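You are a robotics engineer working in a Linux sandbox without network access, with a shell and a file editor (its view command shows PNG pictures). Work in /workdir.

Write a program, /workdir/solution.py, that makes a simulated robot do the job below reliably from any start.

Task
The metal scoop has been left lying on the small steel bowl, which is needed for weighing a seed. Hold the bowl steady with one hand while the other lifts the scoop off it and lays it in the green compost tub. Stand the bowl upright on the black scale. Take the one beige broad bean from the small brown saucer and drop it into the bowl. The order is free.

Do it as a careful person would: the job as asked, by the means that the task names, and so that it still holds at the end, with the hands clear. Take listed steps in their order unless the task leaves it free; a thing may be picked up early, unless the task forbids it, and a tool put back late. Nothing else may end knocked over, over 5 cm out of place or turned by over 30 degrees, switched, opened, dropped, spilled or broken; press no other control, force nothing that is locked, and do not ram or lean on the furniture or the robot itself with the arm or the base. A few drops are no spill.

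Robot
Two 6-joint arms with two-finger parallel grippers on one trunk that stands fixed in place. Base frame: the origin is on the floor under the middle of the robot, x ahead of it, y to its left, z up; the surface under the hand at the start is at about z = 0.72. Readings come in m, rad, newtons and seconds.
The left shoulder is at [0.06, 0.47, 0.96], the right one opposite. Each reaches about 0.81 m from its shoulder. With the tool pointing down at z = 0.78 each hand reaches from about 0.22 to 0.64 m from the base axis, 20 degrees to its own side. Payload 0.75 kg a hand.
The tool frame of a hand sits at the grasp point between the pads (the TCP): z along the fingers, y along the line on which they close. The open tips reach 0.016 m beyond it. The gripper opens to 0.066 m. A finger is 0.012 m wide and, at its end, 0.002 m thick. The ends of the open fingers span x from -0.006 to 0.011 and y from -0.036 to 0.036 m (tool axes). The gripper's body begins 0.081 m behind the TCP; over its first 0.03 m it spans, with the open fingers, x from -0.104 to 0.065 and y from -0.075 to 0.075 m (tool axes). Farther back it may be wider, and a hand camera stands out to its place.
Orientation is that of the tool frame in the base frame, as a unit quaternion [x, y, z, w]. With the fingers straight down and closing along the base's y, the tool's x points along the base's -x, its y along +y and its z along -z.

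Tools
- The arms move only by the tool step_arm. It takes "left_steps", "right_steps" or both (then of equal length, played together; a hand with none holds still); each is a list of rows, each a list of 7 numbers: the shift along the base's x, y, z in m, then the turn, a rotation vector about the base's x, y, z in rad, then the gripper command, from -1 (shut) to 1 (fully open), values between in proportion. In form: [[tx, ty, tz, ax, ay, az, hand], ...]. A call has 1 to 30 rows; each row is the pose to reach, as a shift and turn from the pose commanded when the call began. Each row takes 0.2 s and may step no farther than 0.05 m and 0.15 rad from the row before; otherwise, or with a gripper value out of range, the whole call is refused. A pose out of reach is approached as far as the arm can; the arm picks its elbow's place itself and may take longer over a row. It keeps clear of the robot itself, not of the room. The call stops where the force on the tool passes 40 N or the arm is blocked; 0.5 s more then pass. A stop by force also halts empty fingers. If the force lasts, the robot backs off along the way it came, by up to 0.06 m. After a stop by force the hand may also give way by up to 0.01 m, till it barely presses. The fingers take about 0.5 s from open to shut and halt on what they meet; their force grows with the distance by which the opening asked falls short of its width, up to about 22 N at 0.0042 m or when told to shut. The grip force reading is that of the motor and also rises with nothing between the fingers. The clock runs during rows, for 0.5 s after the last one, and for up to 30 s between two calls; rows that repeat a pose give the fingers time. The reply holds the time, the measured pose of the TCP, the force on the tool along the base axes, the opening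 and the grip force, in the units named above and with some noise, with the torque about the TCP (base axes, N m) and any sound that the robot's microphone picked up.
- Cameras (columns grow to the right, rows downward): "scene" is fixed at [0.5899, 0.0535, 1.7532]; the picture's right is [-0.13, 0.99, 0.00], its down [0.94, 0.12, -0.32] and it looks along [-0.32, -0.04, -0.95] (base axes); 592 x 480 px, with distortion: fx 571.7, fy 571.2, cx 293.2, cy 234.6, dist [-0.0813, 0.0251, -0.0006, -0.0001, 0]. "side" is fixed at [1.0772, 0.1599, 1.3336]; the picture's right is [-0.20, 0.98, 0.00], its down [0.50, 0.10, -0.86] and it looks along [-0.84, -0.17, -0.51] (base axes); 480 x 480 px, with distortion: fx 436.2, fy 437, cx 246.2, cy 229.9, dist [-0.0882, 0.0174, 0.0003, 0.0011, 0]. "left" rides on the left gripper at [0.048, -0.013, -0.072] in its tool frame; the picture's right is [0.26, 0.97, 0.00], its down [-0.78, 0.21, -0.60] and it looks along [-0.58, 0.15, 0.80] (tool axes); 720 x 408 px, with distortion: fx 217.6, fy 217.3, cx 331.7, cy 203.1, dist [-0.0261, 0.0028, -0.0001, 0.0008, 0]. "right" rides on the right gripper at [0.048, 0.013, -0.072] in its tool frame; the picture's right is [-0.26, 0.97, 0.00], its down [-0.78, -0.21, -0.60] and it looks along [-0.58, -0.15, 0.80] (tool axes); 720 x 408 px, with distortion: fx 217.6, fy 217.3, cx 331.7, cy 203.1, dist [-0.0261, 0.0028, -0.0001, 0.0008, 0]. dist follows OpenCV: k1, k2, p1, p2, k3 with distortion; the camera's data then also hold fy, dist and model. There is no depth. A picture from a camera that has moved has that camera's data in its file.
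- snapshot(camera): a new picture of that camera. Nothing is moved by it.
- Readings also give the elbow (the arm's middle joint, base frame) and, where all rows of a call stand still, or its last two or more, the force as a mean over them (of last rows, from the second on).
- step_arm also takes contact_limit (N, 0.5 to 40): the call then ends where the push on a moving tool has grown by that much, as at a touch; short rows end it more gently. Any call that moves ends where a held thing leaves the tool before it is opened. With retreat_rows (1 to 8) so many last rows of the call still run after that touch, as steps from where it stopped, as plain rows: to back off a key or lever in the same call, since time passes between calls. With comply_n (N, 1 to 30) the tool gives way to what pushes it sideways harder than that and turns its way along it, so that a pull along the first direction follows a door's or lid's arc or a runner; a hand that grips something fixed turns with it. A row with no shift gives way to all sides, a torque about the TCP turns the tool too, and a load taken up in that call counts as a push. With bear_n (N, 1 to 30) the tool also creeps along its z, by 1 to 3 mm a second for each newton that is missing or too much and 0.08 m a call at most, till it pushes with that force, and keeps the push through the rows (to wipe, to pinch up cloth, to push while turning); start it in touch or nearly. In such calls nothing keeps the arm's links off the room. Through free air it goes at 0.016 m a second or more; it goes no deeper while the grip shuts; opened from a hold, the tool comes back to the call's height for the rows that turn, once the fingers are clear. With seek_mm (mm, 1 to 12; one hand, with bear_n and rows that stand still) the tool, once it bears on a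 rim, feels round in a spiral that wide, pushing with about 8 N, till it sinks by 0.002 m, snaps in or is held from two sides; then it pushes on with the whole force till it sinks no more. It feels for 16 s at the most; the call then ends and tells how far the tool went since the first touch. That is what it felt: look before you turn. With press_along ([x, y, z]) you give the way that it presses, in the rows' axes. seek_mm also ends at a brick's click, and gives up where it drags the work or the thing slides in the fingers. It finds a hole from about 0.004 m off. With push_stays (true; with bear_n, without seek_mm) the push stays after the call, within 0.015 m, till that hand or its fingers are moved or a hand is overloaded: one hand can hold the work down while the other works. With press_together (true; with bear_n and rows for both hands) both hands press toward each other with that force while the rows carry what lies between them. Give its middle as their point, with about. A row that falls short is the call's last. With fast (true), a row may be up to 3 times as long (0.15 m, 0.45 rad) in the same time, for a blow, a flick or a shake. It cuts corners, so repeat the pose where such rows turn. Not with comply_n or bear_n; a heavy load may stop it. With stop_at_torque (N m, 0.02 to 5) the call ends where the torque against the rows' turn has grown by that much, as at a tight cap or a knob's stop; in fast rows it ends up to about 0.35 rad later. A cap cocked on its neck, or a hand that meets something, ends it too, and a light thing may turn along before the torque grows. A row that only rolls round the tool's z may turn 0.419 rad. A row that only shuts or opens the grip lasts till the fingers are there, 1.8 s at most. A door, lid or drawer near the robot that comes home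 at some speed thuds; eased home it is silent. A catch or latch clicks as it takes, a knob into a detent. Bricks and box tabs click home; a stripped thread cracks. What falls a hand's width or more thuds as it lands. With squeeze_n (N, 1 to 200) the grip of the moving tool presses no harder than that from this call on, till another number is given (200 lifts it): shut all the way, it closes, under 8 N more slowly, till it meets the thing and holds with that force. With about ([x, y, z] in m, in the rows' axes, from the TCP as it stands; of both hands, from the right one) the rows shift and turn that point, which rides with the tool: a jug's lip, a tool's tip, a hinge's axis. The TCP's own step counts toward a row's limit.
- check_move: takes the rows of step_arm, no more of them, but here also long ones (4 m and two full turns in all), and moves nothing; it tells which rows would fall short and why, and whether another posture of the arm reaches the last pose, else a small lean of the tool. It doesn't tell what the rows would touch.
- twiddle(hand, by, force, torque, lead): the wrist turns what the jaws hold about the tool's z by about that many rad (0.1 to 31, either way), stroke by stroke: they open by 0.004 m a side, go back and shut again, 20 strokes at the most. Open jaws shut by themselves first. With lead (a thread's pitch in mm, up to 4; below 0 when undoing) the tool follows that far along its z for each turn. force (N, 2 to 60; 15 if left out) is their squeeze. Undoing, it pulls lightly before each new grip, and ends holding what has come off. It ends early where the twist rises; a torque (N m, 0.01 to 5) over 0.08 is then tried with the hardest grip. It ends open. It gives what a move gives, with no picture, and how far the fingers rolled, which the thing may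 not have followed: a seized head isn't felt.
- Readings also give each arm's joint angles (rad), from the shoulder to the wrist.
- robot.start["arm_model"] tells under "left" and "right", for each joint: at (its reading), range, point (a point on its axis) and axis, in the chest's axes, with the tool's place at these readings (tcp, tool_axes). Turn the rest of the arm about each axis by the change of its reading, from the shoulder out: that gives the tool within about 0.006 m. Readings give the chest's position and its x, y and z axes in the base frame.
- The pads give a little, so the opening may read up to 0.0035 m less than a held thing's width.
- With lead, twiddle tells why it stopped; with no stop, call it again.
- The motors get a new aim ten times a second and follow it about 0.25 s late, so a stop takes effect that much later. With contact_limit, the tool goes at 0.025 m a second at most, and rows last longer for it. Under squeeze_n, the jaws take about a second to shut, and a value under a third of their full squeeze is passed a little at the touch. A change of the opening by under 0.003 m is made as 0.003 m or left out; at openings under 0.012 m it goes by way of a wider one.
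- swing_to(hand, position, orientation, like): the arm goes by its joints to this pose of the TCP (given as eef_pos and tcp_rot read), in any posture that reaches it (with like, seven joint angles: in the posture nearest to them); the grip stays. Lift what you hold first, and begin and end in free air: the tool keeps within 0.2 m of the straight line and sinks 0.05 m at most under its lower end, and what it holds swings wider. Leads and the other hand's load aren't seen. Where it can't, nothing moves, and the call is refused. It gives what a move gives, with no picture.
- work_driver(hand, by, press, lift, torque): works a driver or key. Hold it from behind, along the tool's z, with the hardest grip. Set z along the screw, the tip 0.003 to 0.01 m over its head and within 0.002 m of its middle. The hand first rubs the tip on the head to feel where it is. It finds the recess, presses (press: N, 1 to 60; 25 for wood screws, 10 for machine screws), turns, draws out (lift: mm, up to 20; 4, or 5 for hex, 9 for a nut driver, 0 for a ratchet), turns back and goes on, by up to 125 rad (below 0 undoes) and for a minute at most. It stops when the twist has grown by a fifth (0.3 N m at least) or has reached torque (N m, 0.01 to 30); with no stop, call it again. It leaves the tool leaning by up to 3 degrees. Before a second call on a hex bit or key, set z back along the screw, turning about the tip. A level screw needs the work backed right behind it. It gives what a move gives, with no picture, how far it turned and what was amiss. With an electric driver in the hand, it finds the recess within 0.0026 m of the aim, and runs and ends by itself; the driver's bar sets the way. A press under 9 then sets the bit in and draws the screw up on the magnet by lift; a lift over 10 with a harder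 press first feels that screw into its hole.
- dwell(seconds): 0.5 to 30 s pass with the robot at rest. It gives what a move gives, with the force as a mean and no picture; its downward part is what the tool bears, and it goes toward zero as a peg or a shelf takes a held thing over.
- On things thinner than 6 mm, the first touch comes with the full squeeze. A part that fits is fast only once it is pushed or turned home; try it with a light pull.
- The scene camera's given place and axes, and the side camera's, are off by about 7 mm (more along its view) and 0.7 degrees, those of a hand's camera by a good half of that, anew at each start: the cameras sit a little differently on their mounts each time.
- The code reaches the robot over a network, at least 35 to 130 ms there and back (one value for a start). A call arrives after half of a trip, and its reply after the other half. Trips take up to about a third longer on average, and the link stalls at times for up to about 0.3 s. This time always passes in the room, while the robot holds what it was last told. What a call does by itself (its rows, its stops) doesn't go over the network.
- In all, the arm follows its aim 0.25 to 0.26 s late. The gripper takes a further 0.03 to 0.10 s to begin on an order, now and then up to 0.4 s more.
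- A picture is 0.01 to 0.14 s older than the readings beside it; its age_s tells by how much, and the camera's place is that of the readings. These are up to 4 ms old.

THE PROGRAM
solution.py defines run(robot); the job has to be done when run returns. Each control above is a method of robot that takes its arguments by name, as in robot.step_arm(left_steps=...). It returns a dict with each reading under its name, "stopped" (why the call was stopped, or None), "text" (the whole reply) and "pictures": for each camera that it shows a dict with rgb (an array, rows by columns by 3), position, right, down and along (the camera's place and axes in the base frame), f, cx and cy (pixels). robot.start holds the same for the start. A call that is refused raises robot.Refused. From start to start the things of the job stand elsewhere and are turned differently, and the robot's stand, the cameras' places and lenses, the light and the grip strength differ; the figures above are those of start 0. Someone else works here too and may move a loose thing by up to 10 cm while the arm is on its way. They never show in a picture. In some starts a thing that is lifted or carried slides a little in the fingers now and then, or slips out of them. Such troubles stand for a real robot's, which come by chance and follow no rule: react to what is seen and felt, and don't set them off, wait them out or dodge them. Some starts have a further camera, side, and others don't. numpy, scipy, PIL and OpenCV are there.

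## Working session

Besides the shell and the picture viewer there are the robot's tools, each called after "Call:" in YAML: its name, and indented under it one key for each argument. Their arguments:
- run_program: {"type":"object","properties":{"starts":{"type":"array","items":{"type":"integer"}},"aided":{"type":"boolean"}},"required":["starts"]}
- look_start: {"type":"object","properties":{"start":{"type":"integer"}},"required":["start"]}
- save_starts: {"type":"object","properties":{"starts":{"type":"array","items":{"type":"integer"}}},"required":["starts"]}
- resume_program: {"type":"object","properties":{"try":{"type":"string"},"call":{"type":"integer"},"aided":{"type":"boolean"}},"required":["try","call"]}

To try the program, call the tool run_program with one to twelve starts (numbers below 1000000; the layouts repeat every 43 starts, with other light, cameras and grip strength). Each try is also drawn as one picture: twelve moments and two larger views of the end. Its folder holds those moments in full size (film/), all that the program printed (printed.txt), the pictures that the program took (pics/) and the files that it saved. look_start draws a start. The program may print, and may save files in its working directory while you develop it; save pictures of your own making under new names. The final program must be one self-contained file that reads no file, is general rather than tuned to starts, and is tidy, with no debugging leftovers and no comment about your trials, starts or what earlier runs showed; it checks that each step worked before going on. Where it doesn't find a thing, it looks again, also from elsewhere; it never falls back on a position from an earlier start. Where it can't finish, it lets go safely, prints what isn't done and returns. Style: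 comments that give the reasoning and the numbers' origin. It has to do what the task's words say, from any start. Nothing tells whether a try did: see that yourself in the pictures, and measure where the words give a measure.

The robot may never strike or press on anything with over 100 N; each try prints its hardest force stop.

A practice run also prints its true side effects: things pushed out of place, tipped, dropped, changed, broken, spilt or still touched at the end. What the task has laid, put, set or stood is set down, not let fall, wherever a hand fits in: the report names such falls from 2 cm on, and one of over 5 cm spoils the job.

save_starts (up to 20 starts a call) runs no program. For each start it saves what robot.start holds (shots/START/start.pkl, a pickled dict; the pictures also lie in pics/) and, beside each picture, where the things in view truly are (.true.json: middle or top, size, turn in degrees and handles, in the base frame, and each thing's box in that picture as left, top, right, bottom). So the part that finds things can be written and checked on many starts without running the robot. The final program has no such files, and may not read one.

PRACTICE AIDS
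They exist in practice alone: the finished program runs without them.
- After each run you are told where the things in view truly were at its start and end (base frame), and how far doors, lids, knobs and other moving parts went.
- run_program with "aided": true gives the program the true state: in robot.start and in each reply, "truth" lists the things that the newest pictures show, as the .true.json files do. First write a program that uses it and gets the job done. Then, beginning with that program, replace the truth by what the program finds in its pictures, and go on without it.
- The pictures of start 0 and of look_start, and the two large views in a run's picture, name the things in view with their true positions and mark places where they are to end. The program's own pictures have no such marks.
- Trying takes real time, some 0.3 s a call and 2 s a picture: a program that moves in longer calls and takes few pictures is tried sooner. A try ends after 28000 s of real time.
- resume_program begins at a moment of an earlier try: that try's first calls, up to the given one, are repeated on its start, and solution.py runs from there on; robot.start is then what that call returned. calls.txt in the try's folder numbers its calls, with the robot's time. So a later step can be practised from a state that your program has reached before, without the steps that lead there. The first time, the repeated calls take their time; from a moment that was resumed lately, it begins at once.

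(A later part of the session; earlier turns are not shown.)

View /tmp/ends.png

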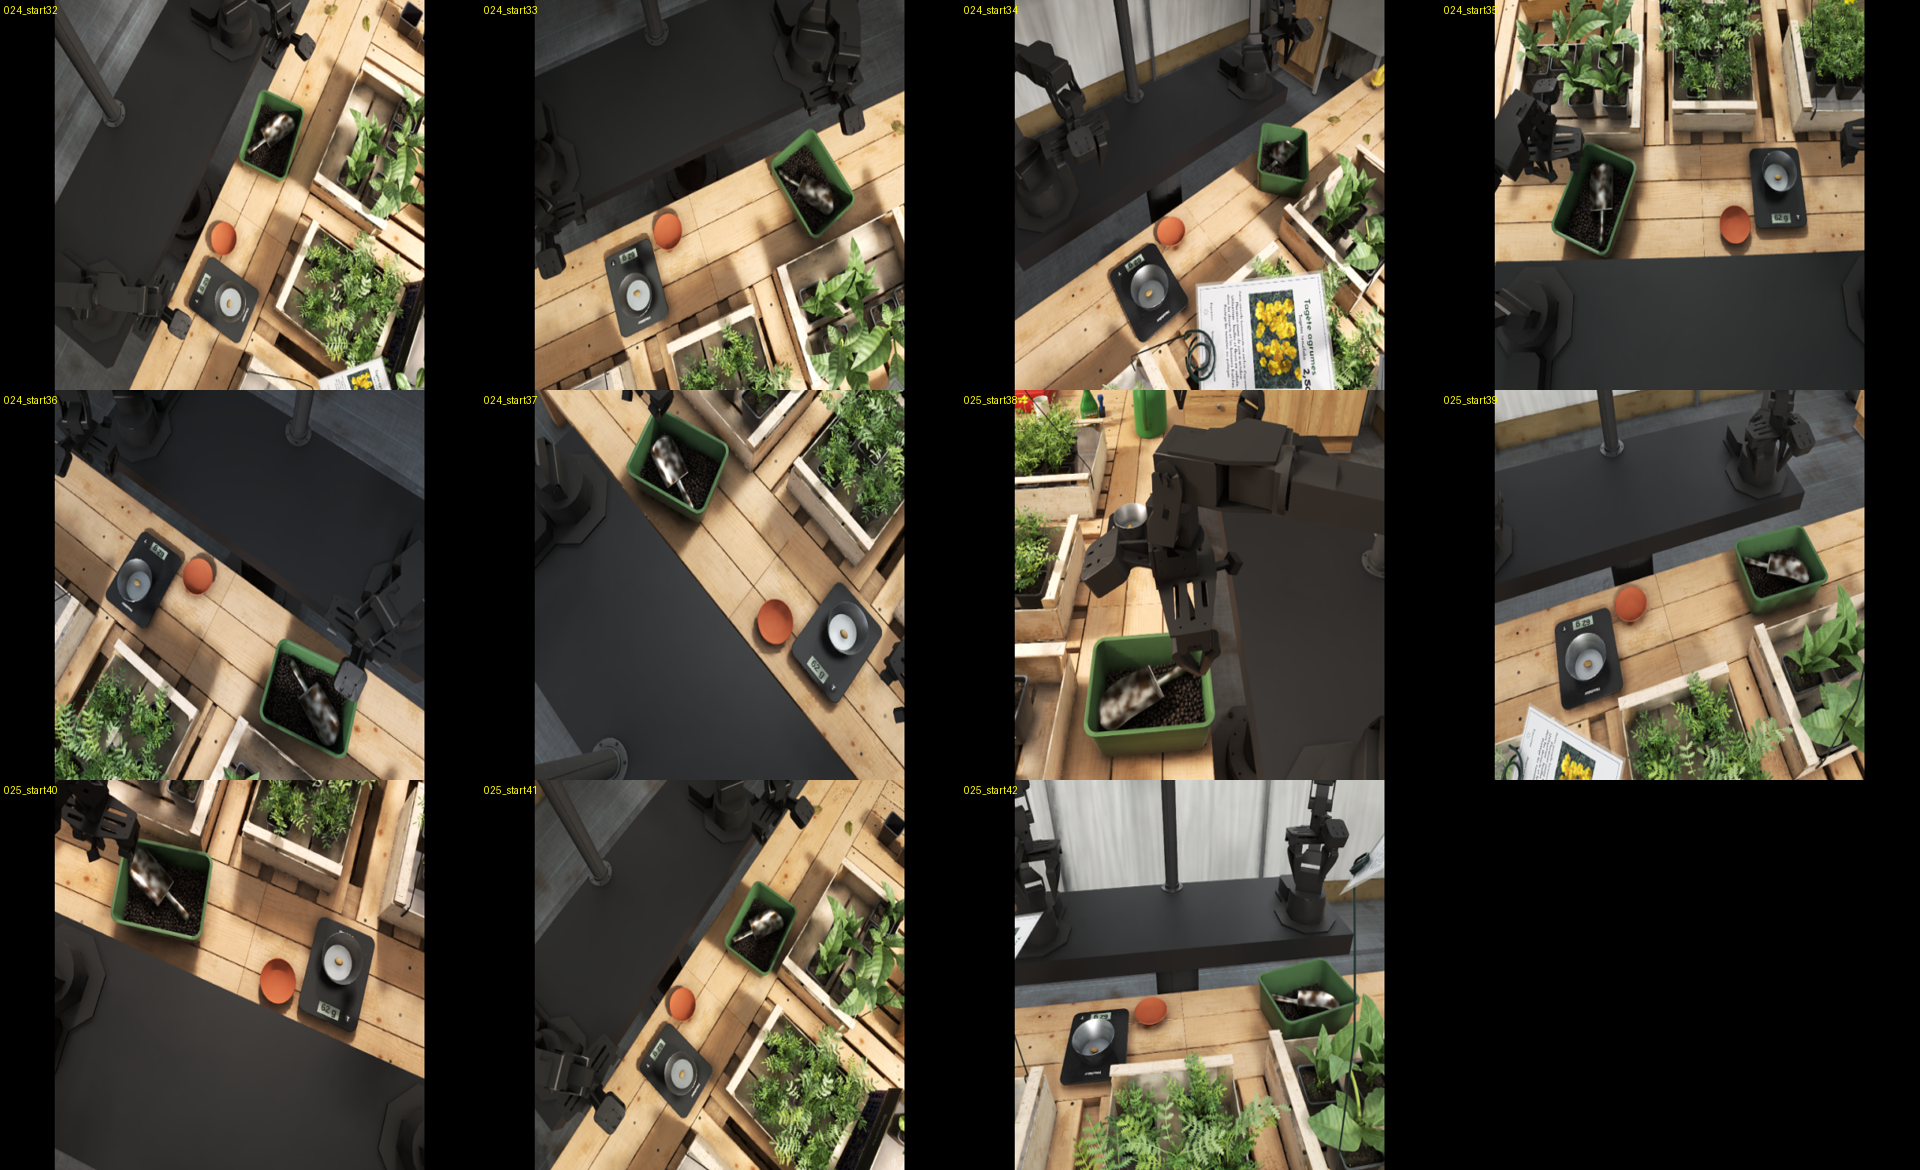

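```bash
cd /workdir && sed -n 1,30p solution.py && sed -n 310,740p solution.py && cat runs/025_start41/pics/103_left.json && ls dev runs | tr '\n' ' '
```

```text
"""Clear the scoop off the bowl, stand the bowl on the scale and put the bean into it.

The right hand pinches the bowl's rim and keeps it while the left hand pinches the
scoop's side wall, lifts the scoop off and lays it in the tub. The right hand then
carries the bowl to the scale and fetches the bean. If the saucer stands so near the
robot's deck that the hand has no room over it, it is first drawn out by some 3 cm.

Things are found by fitting their known outlines to the pictures. Every grasp is closed
in on with the hand's own camera, every step is checked by a look afterwards, and a step
that has not worked is taken up again from what the cameras show then.

Lengths are in metres and angles in degrees unless a name says otherwise.
"""
from functools import cached_property

import cv2
import numpy as np
from scipy.spatial.transform import Rotation

UP = np.array([0.0, 0.0, 1.0])
BENCH = 0.72            # height of the bench top
FREE_X = 0.18, 0.58     # its free strip, from the robot's deck to the plant crates
MID_X = sum(FREE_X) / 2


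class Trouble(Exception):
    """A step that did not work; the text says what was seen or felt."""


# ---------------------------------------------------------------- geometry
    """A thing as convex parts, the uppermost first; a part is (corner points, colour).

    `colour` is what the thing is first sought by and `top` the height at which that shows
    from above. `period` is the turn after which it looks the same (0: any turn). A `floor`
    is a part that is seen through the last one. `sure` is the least quality of a fit that
    counts: about two thirds of what the true outline gets.
    """

    def __init__(self, name, colour, top, period, sure, parts, floor=None, hollow=False):
        self.name, self.colour, self.top, self.period, self.sure = name, colour, top, period, sure
        self.parts, self.floor, self.hollow = parts + ([floor] if floor else []), floor, hollow
        self.corners = np.vstack([corners for corners, _ in parts])
        self.radius = np.linalg.norm(self.corners[:, :2], axis=1).max()
        self.colours = sorted({colour for _, colour in self.parts})


def oval(a, b, z, count=48):
    """A level ellipse with these half axes."""
    t = np.linspace(0, 2 * np.pi, count, endpoint=False)
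    return np.column_stack([a * np.cos(t), b * np.sin(t), np.full(count, z)])


def rounded(length, width, corner, z):
    """A level rectangle with round corners."""
    ring = oval(corner, corner, z, 20) @ about_z(9).T
    return ring + np.sign(ring) * [length / 2 - corner, width / 2 - corner, 0]


def box(xs, ys, zs):
    return np.array([[x, y, z] for x in xs for y in ys for z in zs], float)


def padded(points, margin):
    """Corner points of a convex part that is larger all round."""
    return (np.asarray(points)[:, None] + unit(box((-1, 1), (-1, 1), (-1, 1))) * margin).reshape(-1, 3)


def trough(stations):
    """The scoop's half-round body, from stations (x, half width, z of the rim)."""
    t = np.linspace(-np.pi / 2, np.pi / 2, 15)
    floors = np.interp([x for x, _, _ in stations], [0.075, 0.11], [-0.0205, -0.0138])
    return np.vstack([np.column_stack([np.full(t.size, x), half * np.sin(t), rim + (floor - rim) * np.cos(t)])
                      for (x, half, rim), floor in zip(stations, floors)])


def rod(stations):
    """A round bar along x, from stations (x, radius, z of its axis)."""
    return np.vstack([oval(r, r, x, 12)[:, [2, 0, 1]] + UP * z for x, r, z in stations])


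# The sizes are measured on the things. Each frame stands on the thing's support, but the
# scoop's: that lies at the middle of its length and height, with x toward its mouth.
BOWL_RADIUS, BOWL_HEIGHT, BOWL_FLOOR, BOWL_SLOPE = 0.0545, 0.046, 0.002, 19.0
SCALE_HEIGHT = 0.018
PAN = np.array([0.018, 0.0, SCALE_HEIGHT])      # the pan's middle, away from the display
ON_PAN = 0.025                                  # this far from it, the bowl's foot is still 2 cm inside the edge
TUB_HEIGHT, COMPOST = 0.09, 0.022
TUB_INSIDE = np.array([0.107, 0.077])           # half its length and width just above the compost
SAUCER_FLOOR = 0.004

TROUGH = trough([(-0.0202, 0.035, 0.0144), (0.015, 0.0369, 0.0153), (0.05, 0.0374, 0.014), (0.075, 0.0362, 0.0087),
                 (0.093, 0.0329, 0.0), (0.104, 0.0208, -0.0095), (0.11, 0.005, -0.0128)])
NECK = rod([(-0.0202, 0.006, 0.0055), (-0.045, 0.006, 0.006)])
HANDLE = rod([(-0.045, 0.006, 0.006), (-0.07, 0.0097, 0.005), (-0.0995, 0.0104, 0.0065),
              (-0.106, 0.0076, 0.007), (-0.109, 0.001, 0.0075)])
# On the bowl the scoop rests with its mouth raised by 9 degrees, rolled by 13 to its left.
ON_BOWL = Place([-0.0095, -0.0023, 0.058], about_z(2) @ turn(np.radians([0, -9, 0])) @ turn(np.radians([-12.7, 0, 0])))
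RIM, FLOOR = oval(BOWL_RADIUS, BOWL_RADIUS, BOWL_HEIGHT), oval(0.0385, 0.0385, BOWL_FLOOR)
BEAN_BODY = np.vstack([oval(0.012 * r, 0.0075 * r, z, 24) for r, z in ((0.6, 0.0007), (1, 0.0035), (0.6, 0.0063))])

SCOOP = Shape("scoop", "steel", 0.006, 360, 0.5, [(part, "steel") for part in (TROUGH, HANDLE, NECK)])
STACK = Shape("bowl with the scoop", "grey", 0.064, 360, 0.33,
              [(ON_BOWL.of(part), "grey") for part in (TROUGH, HANDLE, NECK)] + [(RIM, "grey")])
BOWL = Shape("bowl", "grey", BOWL_HEIGHT, 0, 0.42, [(RIM, "grey")], floor=(FLOOR, "light"))
SCALE = Shape("scale", "grey", SCALE_HEIGHT, 360, 0.55,
              [(box((-0.1, -0.074), (-0.031, 0.031), (SCALE_HEIGHT,)), "light"),
               (np.vstack([rounded(0.22, 0.17, 0.018, z) for z in (0.004, SCALE_HEIGHT)]), "grey")])
TUB = Shape("tub", "green", TUB_HEIGHT, 180, 0.55,
            [(np.vstack([rounded(0.244, 0.184, 0.02, TUB_HEIGHT), rounded(0.244, 0.184, 0.02, 0.083),
                         rounded(0.205, 0.145, 0.015, 0.0)]), "green")], hollow=True)
SAUCER = Shape("saucer", "red", 0.021, 0, 0.48,
               [(np.vstack([oval(0.0495, 0.0495, 0.02), oval(0.03, 0.03, 0.0)]), "red")])
BEAN = Shape("bean", "beige", 0.0035, 180, 0.32, [(BEAN_BODY, "beige")])
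# On the dark compost it is lightness that tells the steel.
LIGHT_SCOOP = Shape("scoop", "light", 0.006, 360, 0.62, [(part, "light") for part in (TROUGH, HANDLE, NECK)])
# Beige tells the bean from the saucer and the bowl, but from the wood only its yellow does.
STRAY_BEAN = Shape("bean", "yellow", 0.0035, 180, 0.38, [(BEAN_BODY, "yellow")])
# Steel on the black scale hardly differs in colour, but the bowl's floor mirrors the roof light.
BOWL_ON_SCALE = Shape("bowl", "light", BOWL_FLOOR, 0, 0.45, [(RIM, "light")], floor=(FLOOR, "light"))

# A finger in the tool's axes, y from its pad outward, measured in the hand cameras'
# pictures: the outline of its end, then its blade and its root as convex parts.
FINGER_END = np.array([[12.2, 10.35, -4], [8.6, 0.2, 16], [-1.7, 0.06, 16], [-15.5, 3.7, -24]]) / 1000
FINGER_PARTS = [np.array([[9, 0, 16], [-2, 0, 16], [19, 5, -39], [19, 25, -39], [16, 21, -25],
                          [-16, 21, -25], [-24, 6, -55], [-24, 25, -55]]) / 1000,
                np.vstack([box((-24, 19), (5, 25), (-39,)), box((28,), (6, 25), (-47, -55)),
                           box((-24, 20), (7, 30), (-70,))]) / 1000]
# The rest of the gripper, within its given bounds: the fingers' rail and what stands across it.
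HAND_PARTS = [box((-0.028, 0.028), (-0.075, 0.075), (-0.111, -0.081)),
              box((-0.104, 0.065), (-0.03, 0.03), (-0.2, -0.081))]

# The front of the robot's deck, which overhangs the bench.
DECK = box((FREE_X[0] - 0.1, FREE_X[0]), (-0.6, 0.6), (0.773, 0.833))


def finger(points, gap, side):
    """Points of the finger on this side (1 or -1) of the TCP, at this opening."""
    return (points + [0, gap / 2, 0]) * [1, side, 1]


# ---------------------------------------------------------------- seeing

# The steps, in pixels, by which a large outline is fitted: from far off and from nearby.
LADDERS = [(12.0, 6.0, 3.0, 1.5), (6.0, 3.0, 1.5)]


def ramp(value, low, high):
    return np.clip((value - low) / (high - low), 0.0, 1.0)


def search(score, start, spread, rounds, count):
    """Climb a rough score: draw many tries and move the cloud to the best eighth."""
    draws = np.random.default_rng(0)
    mean, cloud = np.array(start, float), np.diag(np.square(spread))
    for _ in range(rounds):
        tries = draws.multivariate_normal(mean, cloud, count)
        tries[0] = mean
        best = tries[np.argsort(-score(tries))[:count // 8]] - mean
        mean, cloud = mean + best.mean(0), 0.3 * cloud + 0.7 * best.T @ best / len(best)
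    return mean


def silhouette(points, eye):
    """The closed outline of a convex part as seen from `eye`, and the outward normals
    of the planes through the eye and its edges."""
    rays = unit(points - eye)
    mid = unit(rays.max(0) + rays.min(0))
    flat = rays @ tool_frame(mid, np.roll(mid, 1) + [0.3, -0.7, 0.1])
    order = cv2.convexHull((flat[:, :2] / flat[:, 2:].clip(0.02) * 1e4).astype(np.float32), returnPoints=False)
    ring = points[np.append(order, order[0])]
    normals = unit(np.cross(ring[:-1] - eye, ring[1:] - eye))
    return ring, normals * -np.sign(normals @ unit(rays.mean(0)))[:, None]


def behind(normals, rays):
    return (rays @ normals.T < 0).all(-1)


def merit(fit, sight, doubt):
    """The score of each try.

    A hidden probe counts as a middling one, so that nothing is gained by hiding. `doubt`, the
    squared distance from what was expected, weighs little: it only settles what the picture leaves open.
    """
    return (fit * sight + 0.3 * (1 - sight)).mean(1) - 0.015 * doubt


class Sighting(Place):
    """A thing's place as fitted to a picture, with the camera's tip that goes with it.

    `quality` is how well the outline's visible share, `sight`, fits the picture.
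    """

    def __init__(self, p, R, tip, score, fit, sight):
        super().__init__(p, R)
        self.tip, self.score = tip, score
        self.quality, self.sight = (fit * sight).sum() / (sight.sum() + 1), sight.mean()


class View:
    """A picture with its camera, and what each pixel's colour speaks for."""

    def __init__(self, picture):
        self.rgb = picture["rgb"]
        self.eye = np.array(picture["position"], float)
        self.axes = Rotation.from_matrix([picture["right"], picture["down"], picture["along"]]).as_matrix()
        self.focus = np.array([picture["f"], picture.get("fy", picture["f"])])
        self.centre = np.array([picture["cx"], picture["cy"]])
        self.bend = picture.get("dist", [0.0, 0.0])[:2]     # the other terms make under 0.5 px
        self.seen = np.ones(self.rgb.shape[:2], np.float32)
        # The point about which the camera may be tipped, by how much it is thought to be
        # (rad, about x and y), and how far that and its height may be off. A fixed camera's
        # given place is good to about 12 mm along its view; its tip is left to the hand cameras.
        self.pivot, self.tip, self.tip_doubt, self.height_doubt = self.eye, np.zeros(2), 0.002, 0.012
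        self.blurred = {}

    @cached_property
    def colours(self):
        """Each colour class from 0 to 1, and lightness, judged against the bench's wood.

        The wood fills much of any picture and takes the same colour cast as the rest.
        In logarithms of colour ratios, steel is 0.3 or more bluer than it, the tub 0.2
        greener, the saucer 0.35 redder and the bean 0.03 to 0.09 yellower.
        """
        rgb = cv2.GaussianBlur(self.rgb.astype(np.float32), (0, 0), 0.7)
        r, g, b = np.log(rgb + 15).transpose(2, 0, 1)
        blue, green = b - r, g - r
        wood = (rgb[..., 0] > 90) & (rgb[..., 0] < 245) & (blue < -0.2) & (green < -0.03) & (green > 0.6 * blue)
        # With next to no wood in sight, its tone in white light has to do.
        tone = [np.median(v[wood]) for v in (blue, green, g)] if wood.mean() > 0.01 else [-0.45, -0.19, 5.0]
        blue, green, light = blue - tone[0], green - tone[1], g - tone[2]
        # Where red is burnt out, wood looks pale and the saucer shows only by its lack of green.
        burnt = ramp(rgb[..., 0], 238, 252) * ramp(rgb[..., 0] - rgb[..., 2], 3, 15)
        leafy = ramp(green - 0.45 * blue, 0.08, 0.18) * (1 - burnt)
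        red = np.maximum(ramp(-green, 0.15, 0.35) * ramp(0.45 * blue - green, 0.08, 0.2),
                         burnt * ramp(-green, 0.0, 0.12))
        # Steel that mirrors the bench is brown, but much darker than it.
        grey = np.maximum(ramp(blue, 0.08, 0.3), ramp(-light, 0.65, 1.0)) * (1 - leafy) * (1 - red) * (1 - burnt)
        beige = (1 - red) * ramp(-blue, -0.25, -0.1)
        yellow = ramp(green - 0.45 * blue, -0.015, 0.045) * ramp(light, -1.0, -0.6) * ramp(-blue, -0.2, -0.05)
        # Steel is lighter than compost and the scale, which are grey too, and white where it glints.
        steel = np.maximum(grey * ramp(light, -1.75, -1.25), ramp(np.float32(self.rgb.min(2)), 205, 235))
        return {"grey": grey, "steel": steel, "green": leafy, "red": red, "beige": beige, "yellow": yellow,
                "light": 1.5 * light}

    def pixels(self, points):
        """Column and row of points in the base frame, with the lens's distortion."""
        local = (points - self.eye) @ self.axes.T
        flat = local[..., :2] / local[..., 2:].clip(1e-4)
        r2 = (flat ** 2).sum(-1, keepdims=True).clip(0, 6)
        return flat * (1 + self.bend[0] * r2 + self.bend[1] * r2 ** 2) * self.focus + self.centre

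    def sample(self, image, points):
        at = self.pixels(points).clip(-9, 2000).astype(np.float32)
        return cv2.remap(image, at[..., 0], at[..., 1], cv2.INTER_LINEAR)

    def hide(self, parts):
        """Leave out what lies behind these convex parts (points in the base frame)."""
        height, width = self.seen.shape
        grid = np.dstack(np.meshgrid(np.arange(0.5, width, 2), np.arange(0.5, height, 2)))
        flat = bent = (grid - self.centre) / self.focus
        for _ in range(4):
            r2 = (flat ** 2).sum(-1, keepdims=True)
            flat = bent / (1 + self.bend[0] * r2 + self.bend[1] * r2 ** 2)
        rays = np.dstack([flat, np.ones(flat.shape[:2])]) @ self.axes
        hidden = np.any([behind(silhouette(part, self.eye)[1], rays) for part in parts], axis=0)
        self.seen *= 1 - cv2.dilate(cv2.resize(hidden.astype(np.float32), (width, height)), np.ones((5, 5)))
        self.blurred = {}

    def layers(self, colours, blur):
        """Red, green, blue, the seen share and the classes of these colours, blurred."""
        key = (*colours, blur)
        if key not in self.blurred:
            stack = np.dstack([self.rgb, self.seen] + [self.colours[colour] for colour in colours])
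            self.blurred[key] = cv2.GaussianBlur(stack.astype(np.float32), (0, 0), blur)
        return self.blurred[key]

    def as_seen(self, points, tip):
        """Where points seem to be if the camera is tipped by `tip` about its pivot."""
        return self.pivot + (points - self.pivot) @ turn([*tip, 0]).T

    def probes(self, shape, place, offset):
        """Pairs of points `offset` pixels inside and outside the outline, and each pair's layer."""
        eye = place.inverse().of(self.eye)
        points, normals, channels, covers = [], [], [], []
        for part in shape.parts:
            ring, planes = silhouette(part[0], eye)
            rays = unit(ring - eye)
            run = np.r_[0, np.cumsum(np.linalg.norm(np.diff(rays, axis=0), axis=1))]
            at = np.arange(0, run[-1], min(shape.radius / np.linalg.norm(eye) / 16, 0.035))
            nearness = np.interp(at, run, 1 / np.linalg.norm(ring - eye, axis=1))
            spots = eye + np.column_stack([np.interp(at, run, rays[:, k]) for k in range(3)]) / nearness[:, None]
            free = np.ones(len(at), bool)
            for cover in covers:
                free &= behind(cover, spots - eye) == (part is shape.floor)
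            points.append(spots[free])
            normals.append(planes[np.searchsorted(run, at, "right") - 1][free])
            channels.append(np.full(free.sum(), 4 + shape.colours.index(part[1])))
            covers.append(planes)
        points, normals = np.vstack(points), np.vstack(normals)
        step = normals * np.linalg.norm(points - eye, axis=1, keepdims=True) * offset / self.focus[0]
        return np.vstack([points - step, points + step]), np.concatenate(channels)

    def agreement(self, layers, points, channels):
        """For each probe: how well it fits (up to 1), and how far it is in sight.

        Half of the fit is an edge of any kind, and half the thing's colour lying on its inner side.
        """
        inner, outer = np.split(self.sample(layers, points), 2, axis=-2)
        change = inner - outer
        level = (inner[..., :3].sum(-1) + outer[..., :3].sum(-1)) / 6
        contrast = np.linalg.norm(change[..., :3], axis=-1) / (level + 40)
        fit = 0.5 * contrast / (contrast + 0.25) + 0.5 * change[:, np.arange(len(channels)), channels].clip(-1, 1)
        return fit, ramp(np.minimum(inner[..., 3], outer[..., 3]), 0.6, 0.95)

    def refine(self, shape, place, offsets, anchor=None):
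        """Fit a shape's outline to the picture, from coarse to fine, starting at `place`.

        Sought are the thing's place and turn and how the camera is tipped. The thing is
        expected at the height of `place`, give or take the camera's doubt, and within about
        2 cm and 5 degrees of `anchor`: that keeps a half-seen outline from sliding along itself.
        """
        state = np.r_[self.as_seen(place.p, self.tip), 0.0, self.tip]
        pixel = np.linalg.norm(place.p - self.eye) / self.focus[0]

        def poses(tries):
            tipped = turn(np.column_stack([tries[:, 4:], np.zeros(len(tries))]))
            level = self.pivot + np.einsum("nji,nj->ni", tipped, tries[:, :3] - self.pivot)
            return level, tipped @ turn(tries[:, 3:4] * UP) @ place.R

        def score(tries):
            level, axes = poses(tries)
            fit, sight = self.agreement(layers, tries[:, None, :3] + points @ axes.transpose(0, 2, 1), channels)
            doubt = ((level[:, 2] - place.p[2]) / self.height_doubt) ** 2
            doubt += (((tries[:, 4:] - self.tip) / self.tip_doubt) ** 2).sum(1)
            if anchor is not None:
                doubt += (((level - anchor.p)[:, :2] / 0.02) ** 2).sum(1) + (tries[:, 3] / 0.08) ** 2
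            return merit(fit, sight, doubt)

        for offset in offsets:
            layers = self.layers(shape.colours, 0.5 * offset)
            points, channels = self.probes(shape, Place(state[:3], poses(state[None])[1][0]), offset)
            # The tries spread about as far as the probes reach.
            slack = 1.3 * offset * pixel
            swing = slack / shape.radius
            spread = [slack, slack, min(2 * slack, self.height_doubt), swing if shape.period else 1e-6,
                      *[min(1.5 * swing, self.tip_doubt)] * 2]
            state = search(score, state, spread, 7, 160)
        level, axes = poses(state[None])
        fit, sight = self.agreement(layers, state[None, None, :3] + points @ axes.transpose(0, 2, 1), channels)
        return Sighting(level[0], turn(state[3] * UP) @ place.R, state[4:], score(state[None])[0], fit, sight)

    def candidates(self, shape, near, reach, count=3):
        """Likely places within `reach` of `near`: the shape's plan is slid and turned over
        the picture as it would look from straight above."""
        cell = min(0.004, shape.radius / 8)
        half, band = int(shape.radius / cell) + 5, 3
        steps = np.arange(-int(reach / cell) - half, int(reach / cell) + half + 1) * cell
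        xs, ys = np.meshgrid(near[0] + steps, near[1] + steps)
        plane = self.as_seen(np.dstack([xs, ys, np.full(xs.shape, near[2] + shape.top)]), self.tip)
        layers = self.sample(self.layers([shape.colour], 1.0), plane)
        neutral = {"light": 0.0, "yellow": 0.2}.get(shape.colour, 0.5)     # what a hidden pixel counts as
        plan = ((layers[..., 4] - neutral) * layers[..., 3]).astype(np.float32)
        yaws = np.arange(0, shape.period, np.degrees(2.5 * cell / shape.radius)) if shape.period else [0.0]
        disc = cv2.getStructuringElement(cv2.MORPH_ELLIPSE, (2 * band + 1,) * 2)
        matches = []
        for yaw in yaws:
            body = np.zeros((2 * half + 1,) * 2, np.uint8)
            for corners, colour in [shape.floor] if shape.top == BOWL_FLOOR else shape.parts:
                spots = (corners @ about_z(yaw).T)[:, :2] / cell + half
                cv2.fillConvexPoly(body, cv2.convexHull(np.round(spots * 8).astype(np.int32)), 1, shift=3)
            around = cv2.dilate(body, disc) - body
            if shape.hollow:
                around += cv2.erode(body, disc, iterations=4)
                body -= cv2.erode(body, disc)
            stencil = body / body.sum() - around / around.sum()
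            matches.append(cv2.matchTemplate(plan, stencil.astype(np.float32), cv2.TM_CCORR))
        matches = np.array(matches)
        xs, ys = xs[half:-half, half:-half], ys[half:-half, half:-half]
        matches[:, (np.hypot(xs - near[0], ys - near[1]) > reach) | (xs < FREE_X[0]) | (xs > FREE_X[1])] = -9
        places = []
        for _ in range(count):
            k, i, j = np.unravel_index(matches.argmax(), matches.shape)
            places.append(Place([xs[i, j], ys[i, j], near[2]], about_z(yaws[k])))
            alike = np.abs(wrap(np.array(yaws) - yaws[k], shape.period or 360)) < 25
            matches[alike[:, None, None] & (np.hypot(xs - xs[i, j], ys - ys[i, j]) < 0.4 * shape.radius)] = -9
        return places

    def best(self, shape, starts, anchor=None):
        """The best fit from these starts. A large outline is also tried from far off."""
        size = shape.radius * self.focus[0] / np.linalg.norm(starts[0].p - self.eye)
        ladders = LADDERS if size > 60 else [(3.0, 1.5)] if size > 12 else [(1.5, 1.0)]
        fits = [self.refine(shape, start, offsets, anchor) for start in starts for offsets in ladders]
        return max(fits, key=lambda fit: fit.score)

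    def find(self, shape, guess, reach):
        """The best place for a shape within `reach` of a guess, at the guess's height."""
        starts = self.candidates(shape, guess.p, reach)
        tilt = about_z(-guess.yaw) @ guess.R
        tilted = [Place(start.p, start.R @ tilt) for start in starts]
        return self.best(shape, tilted + [guess, Place(starts[0].p, guess.R)])

    def track(self, shape, last):
        """The place of a thing that was seen before: near there, unless it fits clearly better elsewhere.

        It may have been moved by 10 cm, and two views differ by up to 3 cm.
        """
        near = self.best(shape, [last], last)
        other = self.best(shape, self.candidates(shape, last.p, 0.13, 2))
        return other if other.score > near.score + 0.03 else near

    def fit_slanted(self, shape, start, doubt, offsets):
        """Fit a thing that may lie at any slant, with the camera's tip taken as known.

        `doubt` is how far its place (three values) and its turn (three, rad) may be off `start`.
        """
        def places(tries):
            return start.p + tries[:, :3], turn(tries[:, 3:]) @ start.R

        def agreement(tries):
            p, R = places(tries)
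            return self.agreement(layers, self.as_seen(p[:, None] + points @ R.transpose(0, 2, 1), self.tip), channels)

        def score(tries):
            return merit(*agreement(tries), ((tries / doubt) ** 2).sum(1))

        state = np.zeros(6)
        for offset in offsets:
            layers = self.layers(shape.colours, 0.5 * offset)
            (p,), (R,) = places(state[None])
            points, channels = self.probes(shape, Place(self.as_seen(p, self.tip), turn([*self.tip, 0]) @ R), offset)
            slack = 1.3 * offset * np.linalg.norm(p - self.eye) / self.focus[0]
            spread = slack * np.array([1, 1, 2, 2, 2, 1]) / np.repeat([1, shape.radius], 3)
            state = search(score, state, np.minimum(spread, doubt), 7, 160)
        (p,), (R,) = places(state[None])
        return Sighting(p, R, self.tip, score(state[None])[0], *agreement(state[None]))

    def settle(self, tip, height_doubt):
        """Take this picture's tip as known from a larger thing in it, and its heights nearly so."""
        self.tip, self.tip_doubt, self.height_doubt = tip, 0.002, height_doubt


# ---------------------------------------------------------------- a hand with its camera

LOOKING = leaning(0, 0, 180)    # straight down with the camera behind, so that it looks ahead
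SIDEWAYS = leaning(0, 0, -90)   # with the camera on the right, which keeps the gripper's long side off the deck
REACH = 0.575                   # shoulder to wrist, 3 cm short of a straight arm: there the force reading runs away
EMPTY = 0.0004                  # shut on nothing the gap reads 0, on sheet steel 0.8 mm or more
ROOMY_X = 0.256                 # from here on the gripper clears the deck with its fingertips on the bench
CLEAR = 0.89                    # with the TCP this high, the hand passes over tub and crates


class Hand(Arm):
    """An arm with the camera on its gripper.

    The hand truly lies up to 2 cm and 6 degrees off its reading, and the camera some
    millimetres off its given place. So the camera's place is found from the fingertips in
    its pictures, and the hand is only ever aimed by what its own camera has seen nearby.
    """

    def __init__(self, robot, side):
{"position": [0.2697, 0.241, 1.0924], "right": [-0.2364, 0.9711, -0.0344], "down": [0.7678, 0.2084, 0.6058], "along": [0.5954, 0.1168, -0.7949], "f": 217.6, "cx": 331.7, "cy": 203.1, "fy": 217.3, "dist": [-0.0261, 0.0028, -0.0001, 0.0008, 0], "model": "radial", "age_s": 0.093}dev: ba2.py ba3.py ba4.py base.py clr.py clr2.py cls.py dk.py e1.py e2.py e3.py e4.py ed.py fing.py fing2.py fing3.py fr.py lag.py lib.py ls1.py ls2.py ls3.py ls4.py m1.py m2.py m3.py mem.py mg.py p1.py q.py q1.py q2.py q3.py sb.py sb2.py sb3.py seg.py sfm.py shape.py show.py st.py strip.py t1.py u1.py u2.py u3.py u4.py v1.py v2.py  runs: 003_start0 004_start2 005_start7 006_start1 006_start11 006_start12 006_start18 006_start20 006_start25 006_start27 006_start28 006_start29 006_start4 007_start25 008_start0 009_start0 010_start1 010_start12 010_start25 011_start12 012_start12 012_start2 012_start25 012_start3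 012_start5 012_start6 013_start10 013_start13 013_start14 013_start5 013_start6 013_start7 013_start8 013_start9 014_start13 014_start14 014_start5 014_start7 014_start8 014_start9 015_start11 015_start13 015_start15 015_start16 015_start17 015_start4 015_start6 015_start8 016_start18 016_start19 016_start20 016_start21 016_start22 016_start23 016_start24 016_start26 016_start27 016_start28 016_start29 016_start30 017_start10 017_start12 017_start20 017_start4 017_start7 017_start8 017_start9 018_start12 019_start10 019_start12 019_start5 019_start9 020_start9 021_start46 021_start53 021_start57 022_start100 022_start106 022_start109 022_start110 022_start113 022_start86 022_start87 022_start88 022_start92 022_start97 022_start98 022_start99 023_start132 023_start133 023_start134 023_start136 023_start137 023_start138 023_start88 023_start98 024_start32 024_start33 024_start34 024_start35 024_start36 024_start37 025_start38 025_start39 025_start40 025_start41 025_start42 
```

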